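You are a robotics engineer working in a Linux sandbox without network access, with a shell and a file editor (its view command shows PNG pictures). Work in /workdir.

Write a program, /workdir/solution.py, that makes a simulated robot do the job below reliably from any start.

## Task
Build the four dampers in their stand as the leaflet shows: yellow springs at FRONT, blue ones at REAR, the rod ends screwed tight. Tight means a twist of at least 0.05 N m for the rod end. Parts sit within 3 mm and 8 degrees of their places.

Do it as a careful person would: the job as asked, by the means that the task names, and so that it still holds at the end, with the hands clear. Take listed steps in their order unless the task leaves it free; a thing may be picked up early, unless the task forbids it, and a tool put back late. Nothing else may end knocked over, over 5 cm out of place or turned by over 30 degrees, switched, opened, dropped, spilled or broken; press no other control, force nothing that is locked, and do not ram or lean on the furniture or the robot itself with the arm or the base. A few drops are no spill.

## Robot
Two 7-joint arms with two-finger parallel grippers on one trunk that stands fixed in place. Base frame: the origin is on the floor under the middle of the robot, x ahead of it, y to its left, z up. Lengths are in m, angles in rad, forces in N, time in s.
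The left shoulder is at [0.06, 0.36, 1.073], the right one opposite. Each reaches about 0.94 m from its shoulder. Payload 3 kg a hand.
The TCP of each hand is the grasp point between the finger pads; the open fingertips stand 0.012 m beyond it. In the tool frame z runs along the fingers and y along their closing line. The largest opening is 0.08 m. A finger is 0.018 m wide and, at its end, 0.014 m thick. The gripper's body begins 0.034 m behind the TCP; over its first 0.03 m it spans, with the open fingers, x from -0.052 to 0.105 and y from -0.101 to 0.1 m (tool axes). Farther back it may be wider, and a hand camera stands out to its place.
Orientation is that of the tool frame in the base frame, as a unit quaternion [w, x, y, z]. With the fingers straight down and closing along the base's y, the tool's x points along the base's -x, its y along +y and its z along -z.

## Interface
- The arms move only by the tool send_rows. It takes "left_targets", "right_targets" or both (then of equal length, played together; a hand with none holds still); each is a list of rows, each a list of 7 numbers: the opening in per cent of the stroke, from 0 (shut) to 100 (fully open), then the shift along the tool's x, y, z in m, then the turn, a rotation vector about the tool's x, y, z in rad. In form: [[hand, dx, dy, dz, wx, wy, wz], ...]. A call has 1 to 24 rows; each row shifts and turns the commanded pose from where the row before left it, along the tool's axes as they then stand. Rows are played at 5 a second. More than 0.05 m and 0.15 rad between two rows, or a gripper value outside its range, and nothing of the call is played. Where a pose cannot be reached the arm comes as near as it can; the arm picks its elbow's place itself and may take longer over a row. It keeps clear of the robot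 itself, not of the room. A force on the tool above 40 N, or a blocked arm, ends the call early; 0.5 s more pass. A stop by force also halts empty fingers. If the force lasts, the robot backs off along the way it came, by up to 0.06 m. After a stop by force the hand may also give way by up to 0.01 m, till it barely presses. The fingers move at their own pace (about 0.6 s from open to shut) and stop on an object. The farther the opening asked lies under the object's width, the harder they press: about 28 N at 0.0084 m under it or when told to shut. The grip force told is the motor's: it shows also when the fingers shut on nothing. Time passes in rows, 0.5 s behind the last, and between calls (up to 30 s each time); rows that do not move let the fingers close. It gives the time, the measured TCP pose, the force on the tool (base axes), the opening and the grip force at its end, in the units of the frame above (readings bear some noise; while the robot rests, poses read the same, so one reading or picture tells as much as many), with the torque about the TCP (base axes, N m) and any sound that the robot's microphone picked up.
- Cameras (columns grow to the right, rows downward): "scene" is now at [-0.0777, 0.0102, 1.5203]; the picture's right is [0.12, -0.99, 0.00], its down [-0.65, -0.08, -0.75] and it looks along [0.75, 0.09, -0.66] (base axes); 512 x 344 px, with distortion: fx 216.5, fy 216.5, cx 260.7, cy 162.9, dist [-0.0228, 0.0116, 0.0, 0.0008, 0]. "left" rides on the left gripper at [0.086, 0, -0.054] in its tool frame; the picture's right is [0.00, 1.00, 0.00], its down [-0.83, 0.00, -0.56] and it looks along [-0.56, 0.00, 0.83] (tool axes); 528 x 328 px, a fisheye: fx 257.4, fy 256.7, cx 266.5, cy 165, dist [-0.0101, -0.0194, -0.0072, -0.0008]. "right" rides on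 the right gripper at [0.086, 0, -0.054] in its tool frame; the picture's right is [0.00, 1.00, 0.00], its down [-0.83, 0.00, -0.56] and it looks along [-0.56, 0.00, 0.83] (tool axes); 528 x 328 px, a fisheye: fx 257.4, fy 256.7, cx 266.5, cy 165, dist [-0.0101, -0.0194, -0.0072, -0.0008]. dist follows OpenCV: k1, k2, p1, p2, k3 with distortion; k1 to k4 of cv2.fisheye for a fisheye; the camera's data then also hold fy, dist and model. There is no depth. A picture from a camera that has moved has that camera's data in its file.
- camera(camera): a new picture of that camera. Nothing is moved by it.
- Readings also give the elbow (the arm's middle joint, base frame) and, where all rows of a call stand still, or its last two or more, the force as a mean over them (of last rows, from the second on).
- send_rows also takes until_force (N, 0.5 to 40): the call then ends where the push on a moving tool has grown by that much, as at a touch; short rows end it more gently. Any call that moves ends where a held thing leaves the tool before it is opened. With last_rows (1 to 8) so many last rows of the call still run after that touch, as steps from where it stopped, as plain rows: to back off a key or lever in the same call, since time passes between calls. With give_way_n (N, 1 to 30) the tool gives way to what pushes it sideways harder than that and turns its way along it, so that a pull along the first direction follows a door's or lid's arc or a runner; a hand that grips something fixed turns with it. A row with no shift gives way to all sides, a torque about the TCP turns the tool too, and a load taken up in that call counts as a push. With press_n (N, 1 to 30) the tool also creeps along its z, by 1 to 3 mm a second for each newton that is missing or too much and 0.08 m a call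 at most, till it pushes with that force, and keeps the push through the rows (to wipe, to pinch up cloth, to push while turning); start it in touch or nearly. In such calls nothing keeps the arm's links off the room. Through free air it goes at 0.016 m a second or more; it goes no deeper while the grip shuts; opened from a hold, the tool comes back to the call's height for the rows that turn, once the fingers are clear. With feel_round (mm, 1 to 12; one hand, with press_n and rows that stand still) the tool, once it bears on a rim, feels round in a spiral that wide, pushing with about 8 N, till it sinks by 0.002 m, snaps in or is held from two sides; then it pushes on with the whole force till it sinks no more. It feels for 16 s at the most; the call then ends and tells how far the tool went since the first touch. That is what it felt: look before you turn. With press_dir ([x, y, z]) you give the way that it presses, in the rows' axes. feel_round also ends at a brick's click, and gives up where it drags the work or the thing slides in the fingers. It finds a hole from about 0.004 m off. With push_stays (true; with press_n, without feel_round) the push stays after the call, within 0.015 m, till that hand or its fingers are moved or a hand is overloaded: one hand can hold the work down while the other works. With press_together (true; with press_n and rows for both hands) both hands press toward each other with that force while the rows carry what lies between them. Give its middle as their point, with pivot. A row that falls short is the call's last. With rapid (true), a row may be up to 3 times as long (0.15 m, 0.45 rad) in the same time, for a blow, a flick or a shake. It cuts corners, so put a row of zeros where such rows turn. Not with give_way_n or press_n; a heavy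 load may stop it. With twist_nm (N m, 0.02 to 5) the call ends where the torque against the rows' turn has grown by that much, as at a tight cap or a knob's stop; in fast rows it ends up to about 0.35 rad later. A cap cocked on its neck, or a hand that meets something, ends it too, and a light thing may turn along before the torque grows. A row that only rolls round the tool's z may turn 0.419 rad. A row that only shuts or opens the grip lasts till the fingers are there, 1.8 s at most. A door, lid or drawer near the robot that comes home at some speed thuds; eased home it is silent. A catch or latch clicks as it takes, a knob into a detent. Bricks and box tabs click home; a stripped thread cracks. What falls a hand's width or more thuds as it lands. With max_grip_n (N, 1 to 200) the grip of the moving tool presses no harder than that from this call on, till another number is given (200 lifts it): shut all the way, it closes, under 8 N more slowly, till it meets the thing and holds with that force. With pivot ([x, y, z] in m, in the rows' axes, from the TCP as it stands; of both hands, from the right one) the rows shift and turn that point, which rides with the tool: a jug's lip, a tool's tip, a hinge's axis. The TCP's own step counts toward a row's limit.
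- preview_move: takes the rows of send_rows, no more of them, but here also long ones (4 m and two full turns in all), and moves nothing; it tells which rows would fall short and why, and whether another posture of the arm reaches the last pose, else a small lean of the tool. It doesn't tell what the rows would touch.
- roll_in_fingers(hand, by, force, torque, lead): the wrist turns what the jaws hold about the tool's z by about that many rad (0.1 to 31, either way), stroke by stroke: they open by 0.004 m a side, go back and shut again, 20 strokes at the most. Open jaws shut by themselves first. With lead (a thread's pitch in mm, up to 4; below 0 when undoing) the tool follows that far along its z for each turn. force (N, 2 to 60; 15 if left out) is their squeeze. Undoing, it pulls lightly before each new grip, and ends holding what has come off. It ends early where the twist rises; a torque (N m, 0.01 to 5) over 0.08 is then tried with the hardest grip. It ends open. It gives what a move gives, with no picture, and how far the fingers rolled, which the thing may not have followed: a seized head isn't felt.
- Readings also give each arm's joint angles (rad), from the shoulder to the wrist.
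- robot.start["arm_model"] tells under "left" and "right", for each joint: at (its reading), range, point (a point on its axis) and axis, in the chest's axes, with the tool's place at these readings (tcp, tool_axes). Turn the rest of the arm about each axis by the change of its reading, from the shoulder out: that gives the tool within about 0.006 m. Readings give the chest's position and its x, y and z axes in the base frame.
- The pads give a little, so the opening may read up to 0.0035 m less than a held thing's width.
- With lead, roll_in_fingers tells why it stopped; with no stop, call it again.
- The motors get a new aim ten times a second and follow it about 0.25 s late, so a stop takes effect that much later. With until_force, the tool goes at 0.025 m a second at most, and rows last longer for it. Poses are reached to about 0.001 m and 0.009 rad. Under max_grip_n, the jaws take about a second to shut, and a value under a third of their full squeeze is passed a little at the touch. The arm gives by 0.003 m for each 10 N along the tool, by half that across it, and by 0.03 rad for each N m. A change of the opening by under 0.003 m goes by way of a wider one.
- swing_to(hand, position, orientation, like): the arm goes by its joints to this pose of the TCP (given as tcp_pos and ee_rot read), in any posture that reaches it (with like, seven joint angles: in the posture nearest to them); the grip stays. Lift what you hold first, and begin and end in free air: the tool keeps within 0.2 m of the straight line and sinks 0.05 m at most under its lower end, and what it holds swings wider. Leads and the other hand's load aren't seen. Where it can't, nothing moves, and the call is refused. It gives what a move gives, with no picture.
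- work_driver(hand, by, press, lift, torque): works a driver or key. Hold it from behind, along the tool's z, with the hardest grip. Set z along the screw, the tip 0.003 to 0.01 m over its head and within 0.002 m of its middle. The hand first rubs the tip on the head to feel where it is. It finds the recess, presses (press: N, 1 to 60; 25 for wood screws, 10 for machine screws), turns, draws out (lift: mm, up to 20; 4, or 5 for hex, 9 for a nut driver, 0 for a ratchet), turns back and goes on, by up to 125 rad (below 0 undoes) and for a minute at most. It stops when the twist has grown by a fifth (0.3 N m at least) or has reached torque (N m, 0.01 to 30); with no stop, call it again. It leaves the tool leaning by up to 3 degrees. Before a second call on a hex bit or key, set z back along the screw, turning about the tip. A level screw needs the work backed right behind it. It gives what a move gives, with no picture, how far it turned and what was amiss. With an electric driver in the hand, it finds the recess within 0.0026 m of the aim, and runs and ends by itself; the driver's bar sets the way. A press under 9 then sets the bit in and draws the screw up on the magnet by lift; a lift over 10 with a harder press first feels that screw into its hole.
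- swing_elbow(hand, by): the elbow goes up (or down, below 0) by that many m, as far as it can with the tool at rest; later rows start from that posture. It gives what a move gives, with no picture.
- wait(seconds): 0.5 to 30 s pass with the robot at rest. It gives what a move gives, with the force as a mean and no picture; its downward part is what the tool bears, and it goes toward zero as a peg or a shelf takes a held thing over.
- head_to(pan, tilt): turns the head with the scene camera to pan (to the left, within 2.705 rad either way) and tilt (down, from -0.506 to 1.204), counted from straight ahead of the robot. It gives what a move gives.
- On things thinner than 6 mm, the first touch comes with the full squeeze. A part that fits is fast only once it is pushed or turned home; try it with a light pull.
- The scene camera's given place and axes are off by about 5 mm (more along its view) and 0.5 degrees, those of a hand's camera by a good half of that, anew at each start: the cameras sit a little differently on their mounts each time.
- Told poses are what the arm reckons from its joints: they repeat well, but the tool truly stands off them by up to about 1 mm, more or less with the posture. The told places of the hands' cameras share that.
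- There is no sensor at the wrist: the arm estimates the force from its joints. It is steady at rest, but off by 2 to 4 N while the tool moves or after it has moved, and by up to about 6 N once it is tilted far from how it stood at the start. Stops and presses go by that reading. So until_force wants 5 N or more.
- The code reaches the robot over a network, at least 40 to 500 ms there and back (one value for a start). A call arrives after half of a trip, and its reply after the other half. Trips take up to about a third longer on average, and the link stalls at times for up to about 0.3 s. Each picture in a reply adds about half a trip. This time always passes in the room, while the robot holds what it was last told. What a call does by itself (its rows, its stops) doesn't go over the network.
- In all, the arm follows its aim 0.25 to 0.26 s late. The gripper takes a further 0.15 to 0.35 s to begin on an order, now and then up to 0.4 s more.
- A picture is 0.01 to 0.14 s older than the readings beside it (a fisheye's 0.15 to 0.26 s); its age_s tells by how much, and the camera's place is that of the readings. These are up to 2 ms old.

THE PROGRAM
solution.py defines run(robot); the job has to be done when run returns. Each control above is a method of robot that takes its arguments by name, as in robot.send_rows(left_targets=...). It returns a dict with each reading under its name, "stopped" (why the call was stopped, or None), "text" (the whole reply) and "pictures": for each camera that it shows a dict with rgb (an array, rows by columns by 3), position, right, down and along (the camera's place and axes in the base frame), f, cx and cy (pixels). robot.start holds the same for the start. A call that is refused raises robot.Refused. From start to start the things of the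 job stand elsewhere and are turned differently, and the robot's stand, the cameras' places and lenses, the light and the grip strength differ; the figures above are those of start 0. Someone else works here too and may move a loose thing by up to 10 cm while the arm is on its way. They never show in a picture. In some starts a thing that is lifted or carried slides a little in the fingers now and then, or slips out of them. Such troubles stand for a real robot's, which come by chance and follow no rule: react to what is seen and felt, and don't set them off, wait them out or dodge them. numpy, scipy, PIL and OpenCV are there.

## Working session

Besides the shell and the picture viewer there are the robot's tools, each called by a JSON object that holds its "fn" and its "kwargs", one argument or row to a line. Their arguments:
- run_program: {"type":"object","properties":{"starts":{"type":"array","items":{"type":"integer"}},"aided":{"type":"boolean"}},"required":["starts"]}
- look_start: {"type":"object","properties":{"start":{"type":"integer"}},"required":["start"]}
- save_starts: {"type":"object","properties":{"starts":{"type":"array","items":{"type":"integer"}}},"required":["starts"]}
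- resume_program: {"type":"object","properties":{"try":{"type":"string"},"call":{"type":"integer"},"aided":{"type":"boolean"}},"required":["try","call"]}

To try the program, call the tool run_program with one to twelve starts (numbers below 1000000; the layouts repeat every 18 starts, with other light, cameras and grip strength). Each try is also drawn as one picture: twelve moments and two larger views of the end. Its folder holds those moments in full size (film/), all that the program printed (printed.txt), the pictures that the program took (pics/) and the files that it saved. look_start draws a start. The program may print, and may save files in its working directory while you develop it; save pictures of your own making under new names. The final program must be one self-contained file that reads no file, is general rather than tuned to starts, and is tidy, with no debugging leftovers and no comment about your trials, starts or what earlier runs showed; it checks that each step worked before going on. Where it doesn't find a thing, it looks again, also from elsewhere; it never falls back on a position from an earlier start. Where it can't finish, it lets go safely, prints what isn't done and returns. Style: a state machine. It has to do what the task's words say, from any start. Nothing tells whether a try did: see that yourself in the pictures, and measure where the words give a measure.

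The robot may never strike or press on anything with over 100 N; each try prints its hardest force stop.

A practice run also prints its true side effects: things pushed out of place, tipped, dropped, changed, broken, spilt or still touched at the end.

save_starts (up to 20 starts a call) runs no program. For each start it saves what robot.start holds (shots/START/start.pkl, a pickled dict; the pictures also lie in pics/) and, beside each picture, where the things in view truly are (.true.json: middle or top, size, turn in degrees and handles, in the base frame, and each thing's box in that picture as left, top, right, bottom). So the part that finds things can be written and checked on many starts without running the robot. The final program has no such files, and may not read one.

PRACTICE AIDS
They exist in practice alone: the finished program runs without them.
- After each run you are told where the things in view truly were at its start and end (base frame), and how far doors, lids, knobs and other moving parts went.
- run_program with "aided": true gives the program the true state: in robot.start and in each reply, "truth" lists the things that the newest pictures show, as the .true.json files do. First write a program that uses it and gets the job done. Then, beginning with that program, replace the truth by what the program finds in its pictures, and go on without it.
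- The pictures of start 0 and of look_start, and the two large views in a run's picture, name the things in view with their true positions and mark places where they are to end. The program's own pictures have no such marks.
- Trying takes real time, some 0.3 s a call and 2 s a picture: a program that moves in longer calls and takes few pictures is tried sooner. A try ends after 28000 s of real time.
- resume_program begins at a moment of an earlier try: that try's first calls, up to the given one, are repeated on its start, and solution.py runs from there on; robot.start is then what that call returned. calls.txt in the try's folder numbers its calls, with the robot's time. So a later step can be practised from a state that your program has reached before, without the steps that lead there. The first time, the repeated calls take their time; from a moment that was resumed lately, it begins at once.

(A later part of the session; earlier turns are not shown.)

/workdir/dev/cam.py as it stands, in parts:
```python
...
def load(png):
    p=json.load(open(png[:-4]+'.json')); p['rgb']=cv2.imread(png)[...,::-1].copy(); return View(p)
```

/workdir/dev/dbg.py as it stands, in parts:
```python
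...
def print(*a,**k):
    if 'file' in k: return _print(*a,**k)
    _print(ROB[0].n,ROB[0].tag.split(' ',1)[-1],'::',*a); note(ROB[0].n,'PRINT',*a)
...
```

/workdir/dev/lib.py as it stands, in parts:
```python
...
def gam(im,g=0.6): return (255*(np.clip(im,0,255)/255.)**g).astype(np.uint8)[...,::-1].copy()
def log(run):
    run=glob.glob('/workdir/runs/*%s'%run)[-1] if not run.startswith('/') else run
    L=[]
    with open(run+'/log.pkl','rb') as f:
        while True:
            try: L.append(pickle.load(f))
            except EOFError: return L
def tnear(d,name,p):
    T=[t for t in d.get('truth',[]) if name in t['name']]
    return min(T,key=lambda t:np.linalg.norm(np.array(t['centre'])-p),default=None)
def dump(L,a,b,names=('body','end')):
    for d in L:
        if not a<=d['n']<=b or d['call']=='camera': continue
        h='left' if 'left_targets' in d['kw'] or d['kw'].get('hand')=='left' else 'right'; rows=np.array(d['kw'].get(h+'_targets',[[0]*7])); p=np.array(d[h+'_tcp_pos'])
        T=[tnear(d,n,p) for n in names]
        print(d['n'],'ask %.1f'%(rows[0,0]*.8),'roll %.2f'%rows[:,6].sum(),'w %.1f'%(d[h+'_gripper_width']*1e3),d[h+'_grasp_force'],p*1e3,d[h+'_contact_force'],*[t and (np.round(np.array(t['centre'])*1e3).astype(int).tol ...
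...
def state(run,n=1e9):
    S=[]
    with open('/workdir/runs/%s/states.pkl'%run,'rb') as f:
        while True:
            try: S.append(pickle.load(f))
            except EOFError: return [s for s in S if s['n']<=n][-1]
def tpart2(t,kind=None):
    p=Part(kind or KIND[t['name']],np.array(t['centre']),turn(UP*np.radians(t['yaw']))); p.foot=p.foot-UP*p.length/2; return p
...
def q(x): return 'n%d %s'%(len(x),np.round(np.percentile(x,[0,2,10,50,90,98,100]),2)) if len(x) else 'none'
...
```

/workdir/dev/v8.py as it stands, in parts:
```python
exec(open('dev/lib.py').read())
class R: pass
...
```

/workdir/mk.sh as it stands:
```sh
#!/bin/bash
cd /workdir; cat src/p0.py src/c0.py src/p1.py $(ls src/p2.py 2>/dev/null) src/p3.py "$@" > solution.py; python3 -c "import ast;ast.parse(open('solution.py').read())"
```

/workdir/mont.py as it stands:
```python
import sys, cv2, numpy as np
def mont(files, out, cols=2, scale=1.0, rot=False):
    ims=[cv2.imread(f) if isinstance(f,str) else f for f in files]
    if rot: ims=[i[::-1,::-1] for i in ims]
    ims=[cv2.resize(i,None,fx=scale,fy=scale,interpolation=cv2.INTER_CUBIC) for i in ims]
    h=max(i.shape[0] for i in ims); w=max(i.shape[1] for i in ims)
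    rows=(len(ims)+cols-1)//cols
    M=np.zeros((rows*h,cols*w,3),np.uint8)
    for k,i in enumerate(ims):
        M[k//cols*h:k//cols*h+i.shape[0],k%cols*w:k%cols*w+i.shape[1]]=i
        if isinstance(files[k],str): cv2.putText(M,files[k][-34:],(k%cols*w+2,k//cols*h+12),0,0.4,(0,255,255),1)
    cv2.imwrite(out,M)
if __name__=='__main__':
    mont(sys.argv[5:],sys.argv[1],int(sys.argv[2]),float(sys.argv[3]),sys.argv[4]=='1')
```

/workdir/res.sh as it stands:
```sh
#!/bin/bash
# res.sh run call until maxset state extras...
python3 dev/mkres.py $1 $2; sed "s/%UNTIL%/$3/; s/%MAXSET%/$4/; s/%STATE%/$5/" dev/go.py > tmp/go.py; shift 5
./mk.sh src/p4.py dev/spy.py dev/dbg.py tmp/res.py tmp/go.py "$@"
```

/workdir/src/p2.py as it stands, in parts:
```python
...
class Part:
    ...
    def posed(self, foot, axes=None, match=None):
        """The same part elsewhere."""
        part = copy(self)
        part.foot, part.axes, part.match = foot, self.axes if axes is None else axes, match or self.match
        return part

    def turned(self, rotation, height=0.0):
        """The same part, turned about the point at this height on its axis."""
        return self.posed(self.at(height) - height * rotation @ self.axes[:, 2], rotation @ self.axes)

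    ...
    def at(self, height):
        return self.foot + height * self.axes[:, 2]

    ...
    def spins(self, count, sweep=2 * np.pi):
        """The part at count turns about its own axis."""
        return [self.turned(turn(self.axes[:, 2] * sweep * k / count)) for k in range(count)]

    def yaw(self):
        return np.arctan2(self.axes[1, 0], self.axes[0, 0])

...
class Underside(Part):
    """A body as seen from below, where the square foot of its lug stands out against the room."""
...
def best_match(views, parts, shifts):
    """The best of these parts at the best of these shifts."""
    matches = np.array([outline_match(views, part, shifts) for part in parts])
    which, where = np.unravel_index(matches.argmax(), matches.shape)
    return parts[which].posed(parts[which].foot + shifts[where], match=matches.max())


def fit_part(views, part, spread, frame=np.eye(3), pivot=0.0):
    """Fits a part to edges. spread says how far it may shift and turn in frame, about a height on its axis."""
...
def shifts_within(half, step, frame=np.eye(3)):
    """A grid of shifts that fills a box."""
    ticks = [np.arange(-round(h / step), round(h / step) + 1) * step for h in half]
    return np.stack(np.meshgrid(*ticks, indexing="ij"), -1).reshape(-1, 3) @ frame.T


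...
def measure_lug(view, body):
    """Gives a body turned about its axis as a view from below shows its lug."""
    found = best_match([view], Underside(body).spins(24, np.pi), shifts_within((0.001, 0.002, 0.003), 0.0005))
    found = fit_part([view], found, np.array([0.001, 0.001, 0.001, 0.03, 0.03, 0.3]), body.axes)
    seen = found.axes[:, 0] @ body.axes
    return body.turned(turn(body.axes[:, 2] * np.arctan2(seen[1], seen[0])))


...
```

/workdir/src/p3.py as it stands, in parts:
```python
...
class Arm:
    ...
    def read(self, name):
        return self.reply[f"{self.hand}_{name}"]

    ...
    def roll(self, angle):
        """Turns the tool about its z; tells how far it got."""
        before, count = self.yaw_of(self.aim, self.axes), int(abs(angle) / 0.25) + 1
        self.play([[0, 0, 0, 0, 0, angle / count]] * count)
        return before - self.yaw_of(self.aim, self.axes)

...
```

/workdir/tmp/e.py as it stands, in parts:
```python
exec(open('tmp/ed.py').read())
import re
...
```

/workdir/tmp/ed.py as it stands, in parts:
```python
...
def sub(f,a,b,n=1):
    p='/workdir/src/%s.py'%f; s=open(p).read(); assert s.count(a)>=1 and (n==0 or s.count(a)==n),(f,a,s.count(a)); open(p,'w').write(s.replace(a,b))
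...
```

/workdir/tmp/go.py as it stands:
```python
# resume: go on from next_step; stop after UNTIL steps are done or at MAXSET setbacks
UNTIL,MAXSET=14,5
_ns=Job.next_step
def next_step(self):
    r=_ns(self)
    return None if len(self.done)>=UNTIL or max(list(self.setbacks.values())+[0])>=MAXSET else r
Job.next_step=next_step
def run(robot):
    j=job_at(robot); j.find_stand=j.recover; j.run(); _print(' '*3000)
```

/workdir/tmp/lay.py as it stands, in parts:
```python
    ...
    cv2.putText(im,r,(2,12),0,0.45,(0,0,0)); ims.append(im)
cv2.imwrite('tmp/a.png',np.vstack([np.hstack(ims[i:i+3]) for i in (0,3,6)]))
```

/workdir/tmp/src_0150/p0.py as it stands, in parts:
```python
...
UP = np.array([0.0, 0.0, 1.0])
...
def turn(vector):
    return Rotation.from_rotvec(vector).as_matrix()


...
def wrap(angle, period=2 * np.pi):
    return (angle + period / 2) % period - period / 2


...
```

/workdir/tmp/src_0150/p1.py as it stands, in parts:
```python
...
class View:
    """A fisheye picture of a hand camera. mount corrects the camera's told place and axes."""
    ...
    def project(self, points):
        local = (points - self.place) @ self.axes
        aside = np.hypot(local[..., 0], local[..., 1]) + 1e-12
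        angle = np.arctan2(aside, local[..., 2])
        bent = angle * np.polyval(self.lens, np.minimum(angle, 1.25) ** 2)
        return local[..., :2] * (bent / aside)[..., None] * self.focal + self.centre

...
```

```bash
cd /workdir && cat dev/spy.py dev/dbg.py; cat src/p1.py
```

```text
import pickle
class Spy:
    def __init__(s,robot): s.r=robot; s.start=robot.start; s.Refused=robot.Refused; s.n=0; s.log=[]; s.truth=robot.start.get('truth',[]); s.w={h:robot.start[h+'_gripper_width'] for h in HANDS}; s.tag=''
    def __getattr__(s,name):
        def f(**kw):
            o=getattr(s.r,name)(**kw); s.n+=1; s.truth=o.get('truth',[])
            d={k:v for k,v in o.items() if k not in('pictures',)}; d.update(call=name,kw=kw,n=s.n,tag=s.tag)
            if name=='camera': d['pic']=o['pictures'][kw['camera']]; d['opening']=s.w.get(kw['camera'])
            else: s.w={h:o[h+'_gripper_width'] for h in HANDS}
            if o.get('stopped') and 'as much as' not in o['stopped'] and not (s.tag.startswith(('tighten','run_down')) and 'held' in o['stopped']): print('STOP',o['stopped'].split(';')[0][:90])
            with open('log.pkl','ab') as fh: pickle.dump(d,fh)
            return o
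        return f

_run=run
def _hook(name,after):
    f=getattr(Job,name)
    def g(self,*a,**k):
        if name in STATES: self.robot.tag='%s %s %s'%((name,)+self.step)
        pre=self.held; r=f(self,*a,**k)
        if after: after(self,r,pre,*a)
        return r
    g.__name__=name; setattr(Job,name,g)
def note(*a):
    with open('notes.txt','a') as f: print(*a,file=f)
np.set_printoptions(suppress=True,linewidth=200,precision=1)
STATES=('find_stand','find_part','choose_part','find_stray','pick_part','carry_part','insert_part','check_part','find_eye','run_down','tighten','inspect','recover','finish','examine','straighten','lay_aside','hold_out','take_over')
for n in STATES: _hook(n,None)
_hook('measure_held',lambda s,r,pre,v:note(s.robot.n,s.robot.tag,'held',s.held.foot*1e3,'lean %.1f'%np.degrees(s.in_hand().lean()),_err(s.robot,s.in_hand())))
_hook('lifts_damper',lambda s,r,pre,k:note(s.robot.n,s.robot.tag,'lifted',r))
_hook('measure_eye',lambda s,r,pre:note(s.robot.n,s.robot.tag,'sunk %.1f'%(r[1]*1e3)))
def _yp(A): return '%d/%d'%(np.degrees(np.arctan2(-A[0,1]-A[1,0],A[1,1]-A[0,0])),np.degrees(np.arcsin(-A[2,0]*0.99999)))
def _gr(s,r,pre,*a):
    g=s.grasp
    if g and (r is None or r==s.pick_part): note(s.robot.n,s.robot.tag,'GRASP',s.after_pick.__name__,g.hand,g.part.foot*1e3,'cost %.1f open %.0f'%(g.cost,g.opening*1e3),*([] if g.goal is None else [_yp(g.hand_at(g.part)[1]),_yp(g.hand_at(g.goal)[1]),g.goal.foot*1e3]),'w %.1f'%(s.arm.width()*1e3))
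_hook('close_on',_gr); _hook('find_stray',_gr)
_low=Arm.lower
def _l(self,*p): h=_low(self,*p); note(self.robot.n,self.robot.tag,'high %.1f'%(h*1e3)); return h
Arm.lower=_l
ROB=[]
import sys
def _wrapf(name):
    f=globals()[name]
    def g(views,p,*a,**k):
        r=f(views,p,*a,**k); R=ROB[0]; who=sys._getframe(1).f_code.co_name
        if who not in('spot_parts','measure_held') and (name=='fit_part' or who in('check_part','lifts_damper','run_down')): q=p[0] if isinstance(p,list) else p; note(R.n,R.tag,who,name[:3],r.kind,'m %.2f'%r.match,r.foot*1e3,'yaw %.0f lean %.0f'%(np.degrees(r.bearing() if r.lies() else r.yaw()),np.degrees(r.lean())),_err(R,r))
        return r
    globals()[name]=g
_wrapf('best_match'); _wrapf('fit_part')
_print=print
def print(*a,**k):
    if 'file' in k: return _print(*a,**k)
    _print(ROB[0].n,ROB[0].tag.split(' ',1)[-1],'::',*a); note(ROB[0].n,'PRINT',*a)
def _state(self):
    with open('states.pkl','ab') as f: pickle.dump(dict(n=self.robot.n,stand=self.stand,done=self.done,step=self.step,pegs=[(p.kind,p.foot,p.axes) for p in self.pegs],stock=[(p.kind,p.foot,p.axes) for p in self.stock],mount={h:a.mount for h,a in self.arms.items()}),f)
_hook('next_step',lambda s,r,pre:_state(s))
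def run(robot):
    ROB[:]=[Spy(robot)]; _run(ROB[0]); _print(' '*3000)

def _err(R,p):
    T=[t for t in R.truth if t['name'].endswith(p.kind.split()[-1])]; c=p.at(Part(p.kind).length/2)
    if not T: return ''
    t=min(T,key=lambda t:np.linalg.norm(t['centre']-c)); return 'err %s y%d t%d'%(np.round((c-t['centre'])*1e3).astype(int),t['yaw'],t['tilt'])
# ---------------------------------------------------------------- pictures

def colour_maps(image):
    """For each of the parts' colours, a picture of how much each pixel is like it."""
    light = image.mean(-1) / (image.mean() + 10)
    red, green, blue = np.moveaxis(image / (image.sum(-1, keepdims=True) + 30), -1, 0)
    tints = (red - green - 0.05, green - blue - np.abs(red - green) - 0.03, blue - green - 0.06)
    return [-light, light, *(np.clip(6 * tint, 0, 1) for tint in tints), light, light]


class View:
    """A fisheye picture of a hand camera. mount corrects the camera's told place and axes."""

    def __init__(self, picture, mount, opening):
        self.image = cv2.GaussianBlur(np.asarray(picture["rgb"], np.float32), (0, 0), 0.6)
        left, _, right = np.linalg.svd(np.array([picture[k] for k in ("right", "down", "along")]).T)
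        self.told_axes = left @ right
        self.told_place = np.array(picture["position"], float)
        self.focal = np.array([picture["f"], picture["fy"]])
        self.centre = np.array([picture["cx"], picture["cy"]])
        self.lens = np.r_[np.array(picture["dist"])[::-1], 1.0]
        self.opening = opening
        self.remount(mount)
        self.maps = colour_maps(self.image)
        self.hidden = np.zeros(self.image.shape[:2], np.uint8)

    def remount(self, mount):
        self.mount = mount
        self.place = self.told_place + self.told_axes @ mount[:3]
        self.axes = self.told_axes @ turn(mount[3:])

    def project(self, points):
        local = (points - self.place) @ self.axes
        aside = np.hypot(local[..., 0], local[..., 1]) + 1e-12
        angle = np.arctan2(aside, local[..., 2])
        bent = angle * np.polyval(self.lens, np.minimum(angle, 1.25) ** 2)
        return local[..., :2] * (bent / aside)[..., None] * self.focal + self.centre

    def hide(self, points):
        """Blinds the view to the patch that these points cover."""
        cv2.fillConvexPoly(self.hidden, cv2.convexHull(self.project(points).round().astype(np.int32)), 1)

    def sees(self, points):
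        """Whether the points are in the picture, and neither hidden nor behind a finger."""
        pixel = self.project(points)
        size = np.array(self.image.shape[1::-1])
        framed = ((pixel > 3) & (pixel < size - 4)).all(-1)
        framed &= self.hidden.T[tuple(np.moveaxis(np.clip(pixel + 0.5, 0, size - 1).astype(int), -1, 0))] == 0
        framed &= np.linalg.norm((pixel - self.centre) / self.focal, axis=-1) < 0.98
        ray = (points - self.place) @ self.told_axes @ CAMERA_AXES.T
        eye = CAMERA_PLACE + CAMERA_AXES @ self.told_axes.T @ (self.place - self.told_place)
        for face in (0.0095, -0.0095):
            share = (face - eye[0]) / np.minimum(ray[..., 0], -1e-6)
            across = np.abs(eye[1] + share * ray[..., 1]) - self.opening / 2
            depth = eye[2] + share * ray[..., 2]
            framed &= ~((share < 1) & (depth < 0.014) & (across > -0.001)
                        & (across < 0.017 + np.maximum(-depth, 0)))
        return framed

    def sample(self, pixels, colours, method=cv2.INTER_LINEAR):
        """The colour maps at an array of pixels; colours is one colour, or one for each row."""
        colours = np.broadcast_to(colours, len(pixels))
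        values = np.zeros(pixels.shape[:2], np.float32)
        for colour in np.unique(colours):
            values[colours == colour] = cv2.remap(self.maps[colour], pixels[colours == colour].astype(np.float32),
                                                  None, method, borderMode=cv2.BORDER_REPLICATE)
        return values

    def edge_pixels(self, points, tangents, outward):
        """Where edge points lie in the picture, and the outward normals there."""
        pixel = self.project(points)
        along = self.project(points + 1e-4 * tangents) - pixel
        normal = unit(np.c_[-along[:, 1], along[:, 0]])
        normal[((self.project(points + 1e-4 * outward) - pixel) * normal).sum(1) < 0] *= -1
        return pixel, normal

    def find_edges(self, points, tangents, outward, colours, reach):
        """Looks across the expected edges for the end of their colours. Gives pixels, normals and weights."""
        pixel, normal = self.edge_pixels(points, tangents, outward)
        offsets = np.arange(-reach - 1, reach + 1.01, 0.25)
        line = self.sample(pixel[:, None] + offsets[:, None] * normal[:, None], colours, cv2.INTER_CUBIC)
        coils = np.isin(colours, (YELLOW, BLUE))  # the gaps between a spring's coils are filled
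        line[coils] = np.maximum.accumulate(cv2.dilate(line * coils[:, None], np.ones((5, 1)))[coils, ::-1], 1)[:, ::-1]
        slope = line[:, :-4] - line[:, 4:]
        slope[colours == METAL] = np.abs(slope[colours == METAL])
        before, middle, after = slope[:, :-2], slope[:, 1:-1], slope[:, 2:]
        peaks = middle * ((middle >= before) & (middle >= after))
        best = np.arange(len(pixel)), peaks.argmax(1)
        bend = np.minimum(before[best] - 2 * middle[best] + after[best], -1e-9)
        shift = offsets[3:-3][best[1]] + np.clip((before[best] - after[best]) / bend / 8, -0.25, 0.25)
        weight = self.sees(points) * (peaks[best] > 0.025) * np.minimum(peaks[best] / 0.1, 1)
        return pixel + shift[:, None] * normal, normal, weight


def improve(misses, guess, prior, spread, tolerance):
    """Robust least squares on misses(x), in pixels, with a normal prior on x."""
    for _ in range(2):
        now = misses(guess)
        slopes = np.array([(misses(guess + step) - now) / 1e-5 for step in 1e-5 * np.eye(len(guess))]).T
        change = np.zeros(len(guess))
        for _ in range(6):
            weight = 4 / (1 + ((now + slopes @ change) / tolerance) ** 2)
            change = np.linalg.solve(slopes.T * weight @ slopes + np.diag(spread ** -2.0),
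                                     (prior - guess) / spread ** 2 - slopes.T @ (weight * now))
        guess = guess + change
    return guess


def table_grid(centre, half, step):
    xs, ys = (np.arange(c - h, c + h + step / 2, step) for c, h in zip(centre, half))
    return np.stack(np.meshgrid(xs, ys, [centre[2]], indexing="ij"), -1)[:, :, 0]


def blobs(views, grid, colour, size):
    """Where on a level grid the views agree on a patch of this colour, about size wide."""
    cells = round(size / GRID_STEP) | 1
    around = cv2.getStructuringElement(cv2.MORPH_ELLIPSE, (2 * cells + 1,) * 2)
    total, count = np.zeros(grid.shape[:2], np.float32), np.zeros(grid.shape[:2], np.float32)
    for view in views:
        likeness = cv2.blur(view.sample(view.project(grid), colour), (2, 2))
        seen = cv2.erode(view.sees(grid).astype(np.uint8), np.ones((cells, cells)))
        standing_out = np.minimum(cv2.morphologyEx(likeness, cv2.MORPH_TOPHAT, around) / 0.4, 1)
        total += seen * cv2.GaussianBlur(standing_out, (0, 0), cells / 3)
        count += seen
    return total / np.maximum(count, 1.3)


# ---------------------------------------------------------------- the stand

def spot_stand(views):
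    """Finds a row of four dark blocks on a lighter plate. Gives [x, y, z, yaw], or None."""
    grid = table_grid(BENCH_MIDDLE + UP * (STAND_HEIGHT - 0.004), BENCH_HALF, GRID_STEP)
    dark = blobs(views, grid, BLACK, 0.022)
    best, found = 0.2, None
    for yaw in np.arange(-0.8, 0.801, 0.02):
        row = np.array([cv2.warpAffine(dark, np.c_[np.eye(2), k * SOCKET_PITCH / GRID_STEP * heading(-yaw)[:2]],
                                       dark.shape[::-1]) for k in np.arange(-2, 2.1, 0.5)])
        score = (row[1::2] - np.maximum(row[:-1:2], row[2::2])).min(0)
        if score.max() > best:
            best = score.max()
            found = np.r_[grid.reshape(-1, 3)[score.argmax(), :2], BENCH_MIDDLE[2] + STAND_HEIGHT, yaw]
    return found


def box_outline(eye, centre, half, step, flat=False):
    """Rows of point, tangent and outward direction along a box's outline as seen from eye."""
    rows = []
    for axis, (a, b) in enumerate(((1, 2), (0, 2), (0, 1))):
        for sign_a, sign_b in ((-1, -1), (-1, 1), (1, -1), (1, 1)):
            faces = sign_a * (eye - centre)[a] > half[a], sign_b * (eye - centre)[b] > half[b]
            if faces[0] == faces[1] or flat and not (b == 2 and faces[1]):
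                continue
            out = sign_a * np.eye(3)[a] + sign_b * np.eye(3)[b]
            for share in np.linspace(-0.8, 0.8, max(2, int(2 * half[axis] / step))):
                rows.append([centre + (out + share * np.eye(3)[axis]) * half, np.eye(3)[axis], out])
    return rows


def fit_stand(views, guess, spread):
    """Fits the stand and the camera's mount to edges. Gives both and the share of edges that fit."""
    views = [copy(view) for view in views]
    prior = np.r_[guess, views[0].mount, np.zeros(6 * len(views))]
    reaches = (12, 9, 6, 4, 2, 1.5) if spread[0] > 0.005 else (4, 2, 1.5)
    spread = np.r_[spread, np.tile(np.array(spread[4:]) / 10, len(views))]

    def placed(x, k, points):
        views[k].remount(x[4:10] + x[10 + 6 * k:16 + 6 * k])
        return points @ turn(UP * x[3]).T + x[:3]

    def misses(x):
        return np.concatenate([((views[k].project(placed(x, k, points)) - pixel) * normal).sum(1) * weight
                               for k, (points, pixel, normal, weight) in enumerate(edges)])

    x = prior
    for reach in reaches:
        edges, expected = [], 0
        for k, view in enumerate(views):
            axes = turn(UP * x[3])
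            eye = (view.place - x[:3]) @ axes
            blocks = [row for j in range(4) for row in box_outline(
                eye, np.array([0, (1.5 - j) * SOCKET_PITCH, -BLOCK_HALF[2]]), BLOCK_HALF, 0.003)]
            plate = box_outline(eye, -UP * (2 * BLOCK_HALF[2] + PLATE_HALF[2]), PLATE_HALF, 0.006, flat=True)
            points, tangents, outward = np.swapaxes(blocks + plate, 0, 1)
            pixel, normal, weight = view.find_edges(placed(x, k, points), tangents @ axes.T, outward @ axes.T,
                                                    np.array([BLACK] * len(blocks) + [METAL] * len(plate)), reach)
            edges.append([values[weight > 0] for values in (points, pixel, normal, weight)])
            expected += view.sees(placed(x, k, points)).sum()
        x = improve(misses, x, prior, spread, reach / 5)
    fitting = np.abs(misses(x)) < 0.6 * np.concatenate([edge[3] for edge in edges])
    return x[:4], x[4:10], fitting.sum() / max(expected, 1)
```

```bash
cd /workdir && cat > tmp/lugset.py <<'E'
exec(open('dev/lib.py').read())
import re
S=[]
for f in sorted(glob.glob('runs/*/notes.txt')):
    ls=[l for l in open(f) if 'measure_lug' in l]
    if not ls: continue
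    r=f.split('/')[1]; L={d['n']:d for d in log(r)}
    for l in ls:
        n=int(l.split()[0]); d=L[n]
        try: s=state(r,n)
        except Exception: s=state(r)
        h=d['kw']['camera']; p=L[n-1]; P=np.array(p[h+'_tcp_pos']); R=Rotation.from_quat(np.roll(p[h+'_ee_rot'],-1)).as_matrix()
        t=tnear(d,'body',P)
        if np.linalg.norm(t['centre']-P)>0.03 or t['tilt']>15: continue
        S.append((r,n,d['pic'],s['mount'][h],d['opening'],t,P,R,l))
pickle.dump(S,open('tmp/lug.pkl','wb')); print(len(S))
E
python3 tmp/lugset.py; cat > tmp/lug1.py <<'E'
exec(open('dev/lib.py').read())
ims=[]
for r,n,pic,m,o,t,P,R,l in pickle.load(open('tmp/lug.pkl','rb')):
    v=View(pic,m,o); b=tpart2(t); u=Underside(b)
    c=v.project(b.at(0.006)); half=40; size=220; s=size/2/half
    M=np.array([[s,0,size/2-s*c[0]],[0,s,size/2-s*c[1]]]); im=gam(cv2.warpAffine(v.image,M,(size,size),flags=cv2.INTER_CUBIC),0.6)
    cv2.putText(im,'%s %d y%d p%d'%(r[:3]+r[9:],n,t['yaw'],np.degrees(np.arctan2(-R[2,0],-R[2,2]))),(2,12),0,0.4,(0,255,255)); ims.append(im)
while len(ims)%7: ims.append(ims[0]*0)
cv2.imwrite('tmp/a.png',np.vstack([np.hstack(ims[i:i+7]) for i in range(0,len(ims),7)]))
E
python3 tmp/lug1.py
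```

```text
24
```

View /workdir/tmp/a.png

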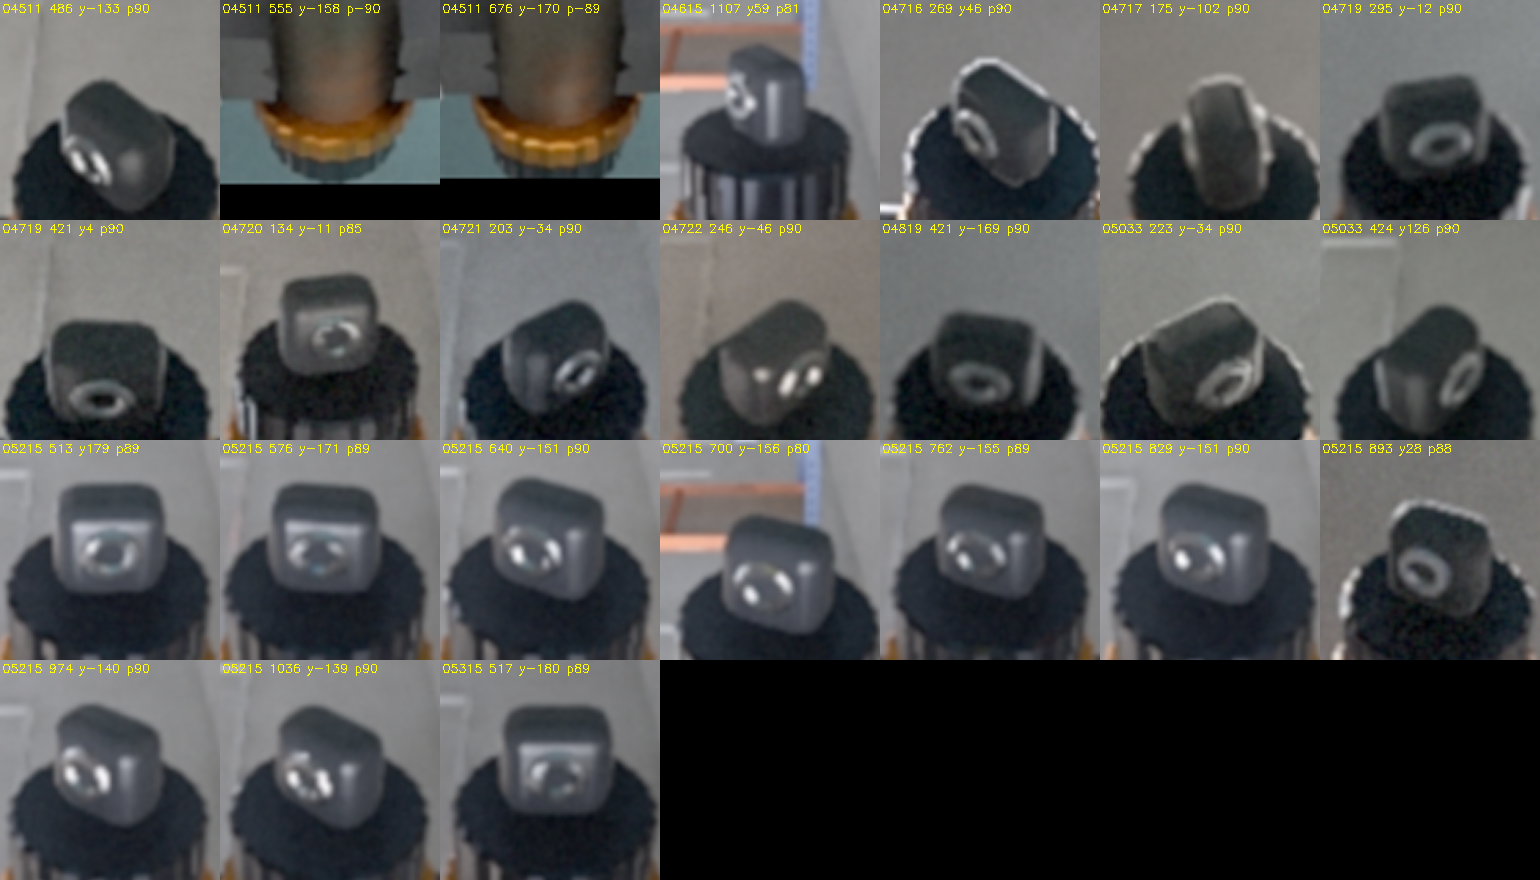

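```bash
cd /workdir && cat > tmp/lug2.py <<'E'
exec(open('dev/lib.py').read())
def ml(view, body, box, tips=(0,)):
    fr=np.eye(3)
    found = best_match([view], [p for a in tips for p in Underside(body).turned(turn([a,0,0])).spins(24, np.pi)], shifts_within(box, 0.0005))
    found = fit_part([view], found, np.array([0.001, 0.001, 0.001, 0.03, 0.03, 0.3]), body.axes)
    seen = found.axes[:, 0] @ body.axes
    return body.turned(turn(body.axes[:, 2] * np.arctan2(seen[1], seen[0]))),found.match
S=[s for s in pickle.load(open('tmp/lug.pkl','rb')) if s[7][2,0]<0]
for box,tips in (((.001,.002,.003),(0,)),((.003,.006,.003),(0,)),((.003,.007,.001),(0,)),((.003,.006,.002),(-.12,0,.12))):
    rng=np.random.default_rng(0); E=[]; t0=time.time()
    for r,n,pic,m,o,t,P,R,l in S:
        v=View(pic,m,o); e=[]
        for k in range(4):
            b=tpart2(t); b=b.posed(b.foot+rng.normal(size=3)*[.0007,.001,.002],turn(UP*rng.uniform(0,6)))
            f,mm=ml(v,b,box,tips); e.append(wrap(np.degrees(f.yaw())-t['yaw'],180))
        E.append(e)
    E=np.abs(E); print(box,tips,'>8: %d >20: %d of %d'%((E>8).sum(),(E>20).sum(),E.size),'%.2fs'%((time.time()-t0)/E.size),E.max(1).round().astype(int))
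E
python3 tmp/lug2.py
```

```text
(0.001, 0.002, 0.003) (0,) >8: 37 >20: 26 of 88 0.10s [80  4  4 13  3 35 17 89 75 88 86 68  2  3 50 22 26 69 68  4  1 10]
(0.003, 0.006, 0.003) (0,) >8: 20 >20: 9 of 88 0.42s [80  4  2 18  3  2 18  3 79 86  4 74  1  6 29 22  4 14  2  4  2 10]
(0.003, 0.007, 0.001) (0,) >8: 22 >20: 12 of 88 0.18s [84  4  1 15  3  0 18 84 75 85  3 75  2  3 29 22  3  5  3  8  2 10]
(0.003, 0.006, 0.002) (-0.12, 0, 0.12) >8: 19 >20: 8 of 88 0.75s [ 7  8  8 18  3  2  5 39 75 90  0 75 22  3 17 19 20  7  4  8  1  4]
```

```bash
cd /workdir && cat > tmp/lug2.py <<'E'
exec(open('dev/lib.py').read())
def ml(view, body, boxes):
    found=Underside(body)
    for box in boxes:
        found = best_match([view], found.spins(24, np.pi), shifts_within(box, 0.0005))
        found = fit_part([view], found, np.array([0.001, 0.001, 0.001, 0.03, 0.03, 0.3]), body.axes)
    seen = found.axes[:, 0] @ body.axes
    return body.turned(turn(body.axes[:, 2] * np.arctan2(seen[1], seen[0]))),found.match
S=[s for s in pickle.load(open('tmp/lug.pkl','rb')) if s[7][2,0]<0]
B=[]
for r,n,pic,m,o,t,P,R,l in S:
    v=View(pic,m,o); b=tpart2(t)
    c=[b.turned(turn([s*np.radians(t['tilt']),0,0]),b.length/2) for s in (1,-1)]
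    B.append(max(c,key=lambda b:best_match([v],[Underside(b)],shifts_within((.0015,.0015,.0015),.0005)).match))
for boxes in ([(.001,.002,.003)],[(.003,.006,.003)],[(.003,.006,.003),(.002,.002,.002)]):
    rng=np.random.default_rng(0); E=[]; M=[]; t0=time.time()
    for (r,n,pic,m,o,t,P,R,l),b0 in zip(S,B):
        v=View(pic,m,o); e=[]
        for k in range(5):
            b=b0.turned(turn(b0.axes[:,2]*rng.uniform(0,6))).turned(turn(rng.normal(size=3)*[.05,.02,0]),0.04); b=b.posed(b.foot+rng.normal(size=3)*[.0005,.001,.002])
            f,mm=ml(v,b,boxes); e.append(wrap(np.degrees(f.yaw())-t['yaw'],180)); M.append(mm)
        E.append(e)
    E=np.abs(E); M=np.array(M); print(boxes,'>8: %d >20: %d of %d'%((E>8).sum(),(E>20).sum(),E.size),'%.2fs'%((time.time()-t0)/E.size),E.max(1).round().astype(int),'\n bad',q(M[E.ravel()>20]),'good',q(M[E.ravel()<8]))
E
python3 tmp/lug2.py
```

```text
[(0.001, 0.002, 0.003)] >8: 22 >20: 10 of 110 0.10s [ 6 29 43 16  2 37  5 27  3  4  4  4 12 76 18 26  7  9 22 15  4  5] 
 bad n10 [0.38 0.39 0.41 0.55 0.61 0.62 0.63] good n88 [0.38 0.49 0.59 0.68 0.73 0.76 0.78]
[(0.003, 0.006, 0.003)] >8: 16 >20: 1 of 110 0.37s [ 8 13  6 13  2  3  9  4  3  4 10  3 12  5 18 19 21  9  5 13  3  3] 
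 bad n1 [0.44 0.44 0.44 0.44 0.44 0.44 0.44] good n94 [0.38 0.44 0.56 0.66 0.73 0.77 0.79]
[(0.003, 0.006, 0.003), (0.002, 0.002, 0.002)] >8: 12 >20: 0 of 110 0.63s [ 5 12  6 14  3  1  8  3  3  4  2  4  3 14 19 19  9 15  6  6  2  4] 
 bad none good n98 [0.36 0.45 0.57 0.66 0.74 0.78 0.79]
```

```bash
cd /workdir && cat tmp/ed.py && python3 - <<'E'
exec(open('tmp/ed.py').read())
sub('p2','''    found = best_match([view], Underside(body).spins(24, np.pi), shifts_within((0.001, 0.002, 0.003), 0.0005))
    found = fit_part([view], found, np.array([0.001, 0.001, 0.001, 0.03, 0.03, 0.3]), body.axes)
''','''    found = Underside(body)
    for half in ((0.003, 0.006, 0.003), (0.002, 0.002, 0.002)):
        found = best_match([view], found.spins(24, np.pi), shifts_within(half, 0.0005))
        found = fit_part([view], found, np.array([0.001, 0.001, 0.001, 0.03, 0.03, 0.3]), body.axes)
''')
E
cat dev/go.py; ./res.sh 052_start15 438 24 6 recover
```

```text
import re
def sub(f,a,b,n=1):
    p='/workdir/src/%s.py'%f; s=open(p).read(); assert s.count(a)>=1 and (n==0 or s.count(a)==n),(f,a,s.count(a)); open(p,'w').write(s.replace(a,b))
def between(f,a,b,new):
    p='/workdir/src/%s.py'%f; s=open(p).read(); i=s.index(a); j=s.index(b,i+1) if b else len(s); open(p,'w').write(s[:i]+new+s[j:])
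# resume: go on from next_step; stop after UNTIL steps are done or at MAXSET setbacks
UNTIL,MAXSET=%UNTIL%,%MAXSET%
_ns=Job.next_step
def next_step(self):
    r=_ns(self)
    return None if len(self.done)>=UNTIL or max(list(self.setbacks.values())+[0])>=MAXSET else r
Job.next_step=next_step
def run(robot):
    j=job_at(robot); j.find_stand=j.%STATE%; j.run(); _print(' '*3000)
```

{"fn": "resume_program", "kwargs": {
  "try": "052_start15",
  "call": 438,
  "aided": true
}}

```text
start 15: the program ran to its end; ended at 2552 s after 1025 calls; force stops 0; side effects: none; picture: runs/054_start15/film.png
truly, at the start (base frame, m): damper body middle [0.775, 0.372, 0.793], turned -66.0 degrees; damper spring middle [0.672, 0.242, 0.778], turned -88.0 degrees; spring cup middle [0.658, -0.125, 0.758], turned -73.0 degrees; damper body middle [0.793, 0.332, 0.793], turned -66.0 degrees; damper spring middle [0.675, 0.154, 0.778], turned -88.0 degrees; spring cup middle [0.67, -0.167, 0.758], turned -73.0 degrees; damper body middle [0.811, 0.292, 0.793], turned -66.0 degrees; damper spring middle [0.677, 0.11, 0.778], turned -88.0 degrees; spring cup middle [0.683, -0.209, 0.758], turned -73.0 degrees; damper body middle [0.829, 0.251, 0.793], turned -66.0 degrees; damper spring middle [0.674, 0.198, 0.778], turned -88.0 degrees; spring cup middle [0.695, -0.251, 0.758], turned -73.0 degrees; rod end middle [0.615, -0.137, 0.765], turned -73.0 degrees; rod end middle [0.628, -0.179, 0.765], turned -73.0 degrees; rod end middle [0.641, -0.221, 0.765], turned -73.0 degrees; rod end middle [0.653, -0.264, 0.765], turned -73.0 degrees
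truly, at the end (base frame, m): damper body middle [0.765, -0.049, 0.797], turned -95.0 degrees; damper spring middle [0.766, 0.063, 0.804], turned -62.0 degrees; spring cup middle [0.766, -0.049, 0.832], turned -78.0 degrees; damper body middle [0.765, 0.007, 0.797], turned -95.0 degrees; damper spring middle [0.765, 0.118, 0.804], turned -58.0 degrees; spring cup middle [0.766, 0.007, 0.832], turned -44.0 degrees; damper body middle [0.765, 0.063, 0.797], turned -95.0 degrees; damper spring middle [0.766, 0.007, 0.804], turned -98.0 degrees; spring cup middle [0.766, 0.064, 0.832], turned -10.0 degrees; damper body middle [0.765, 0.119, 0.797], turned -90.0 degrees; damper spring middle [0.765, -0.049, 0.804], turned -107.0 degrees; spring cup middle [0.764, 0.119, 0.832], turned -32.0 degrees; rod end middle [0.765, 0.063, 0.852], turned -27.0 degrees; rod end middle [0.765, -0.049, 0.852], turned -50.0 degrees; rod end middle [0.765, 0.007, 0.852], turned -51.0 degrees; rod end middle [0.765, 0.119, 0.852], turned 153.0 degrees
```

```bash
cd /workdir; grep -v "^ *$" runs/054_start15/printed.txt | cut -c1-150 | head; rm -rf tmp/src_0230; cp -r src tmp/src_0230; ./mk.sh src/p4.py dev/spy.py dev/dbg.py; df -h /workdir | tail -1
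```

```text
1410 inspection 0 :: inspect: the rod end is not seen on its rod
1463 inspection 3 :: All four dampers are built and tight.
/dev/vda        252G  9.4G   72G  12% /
```

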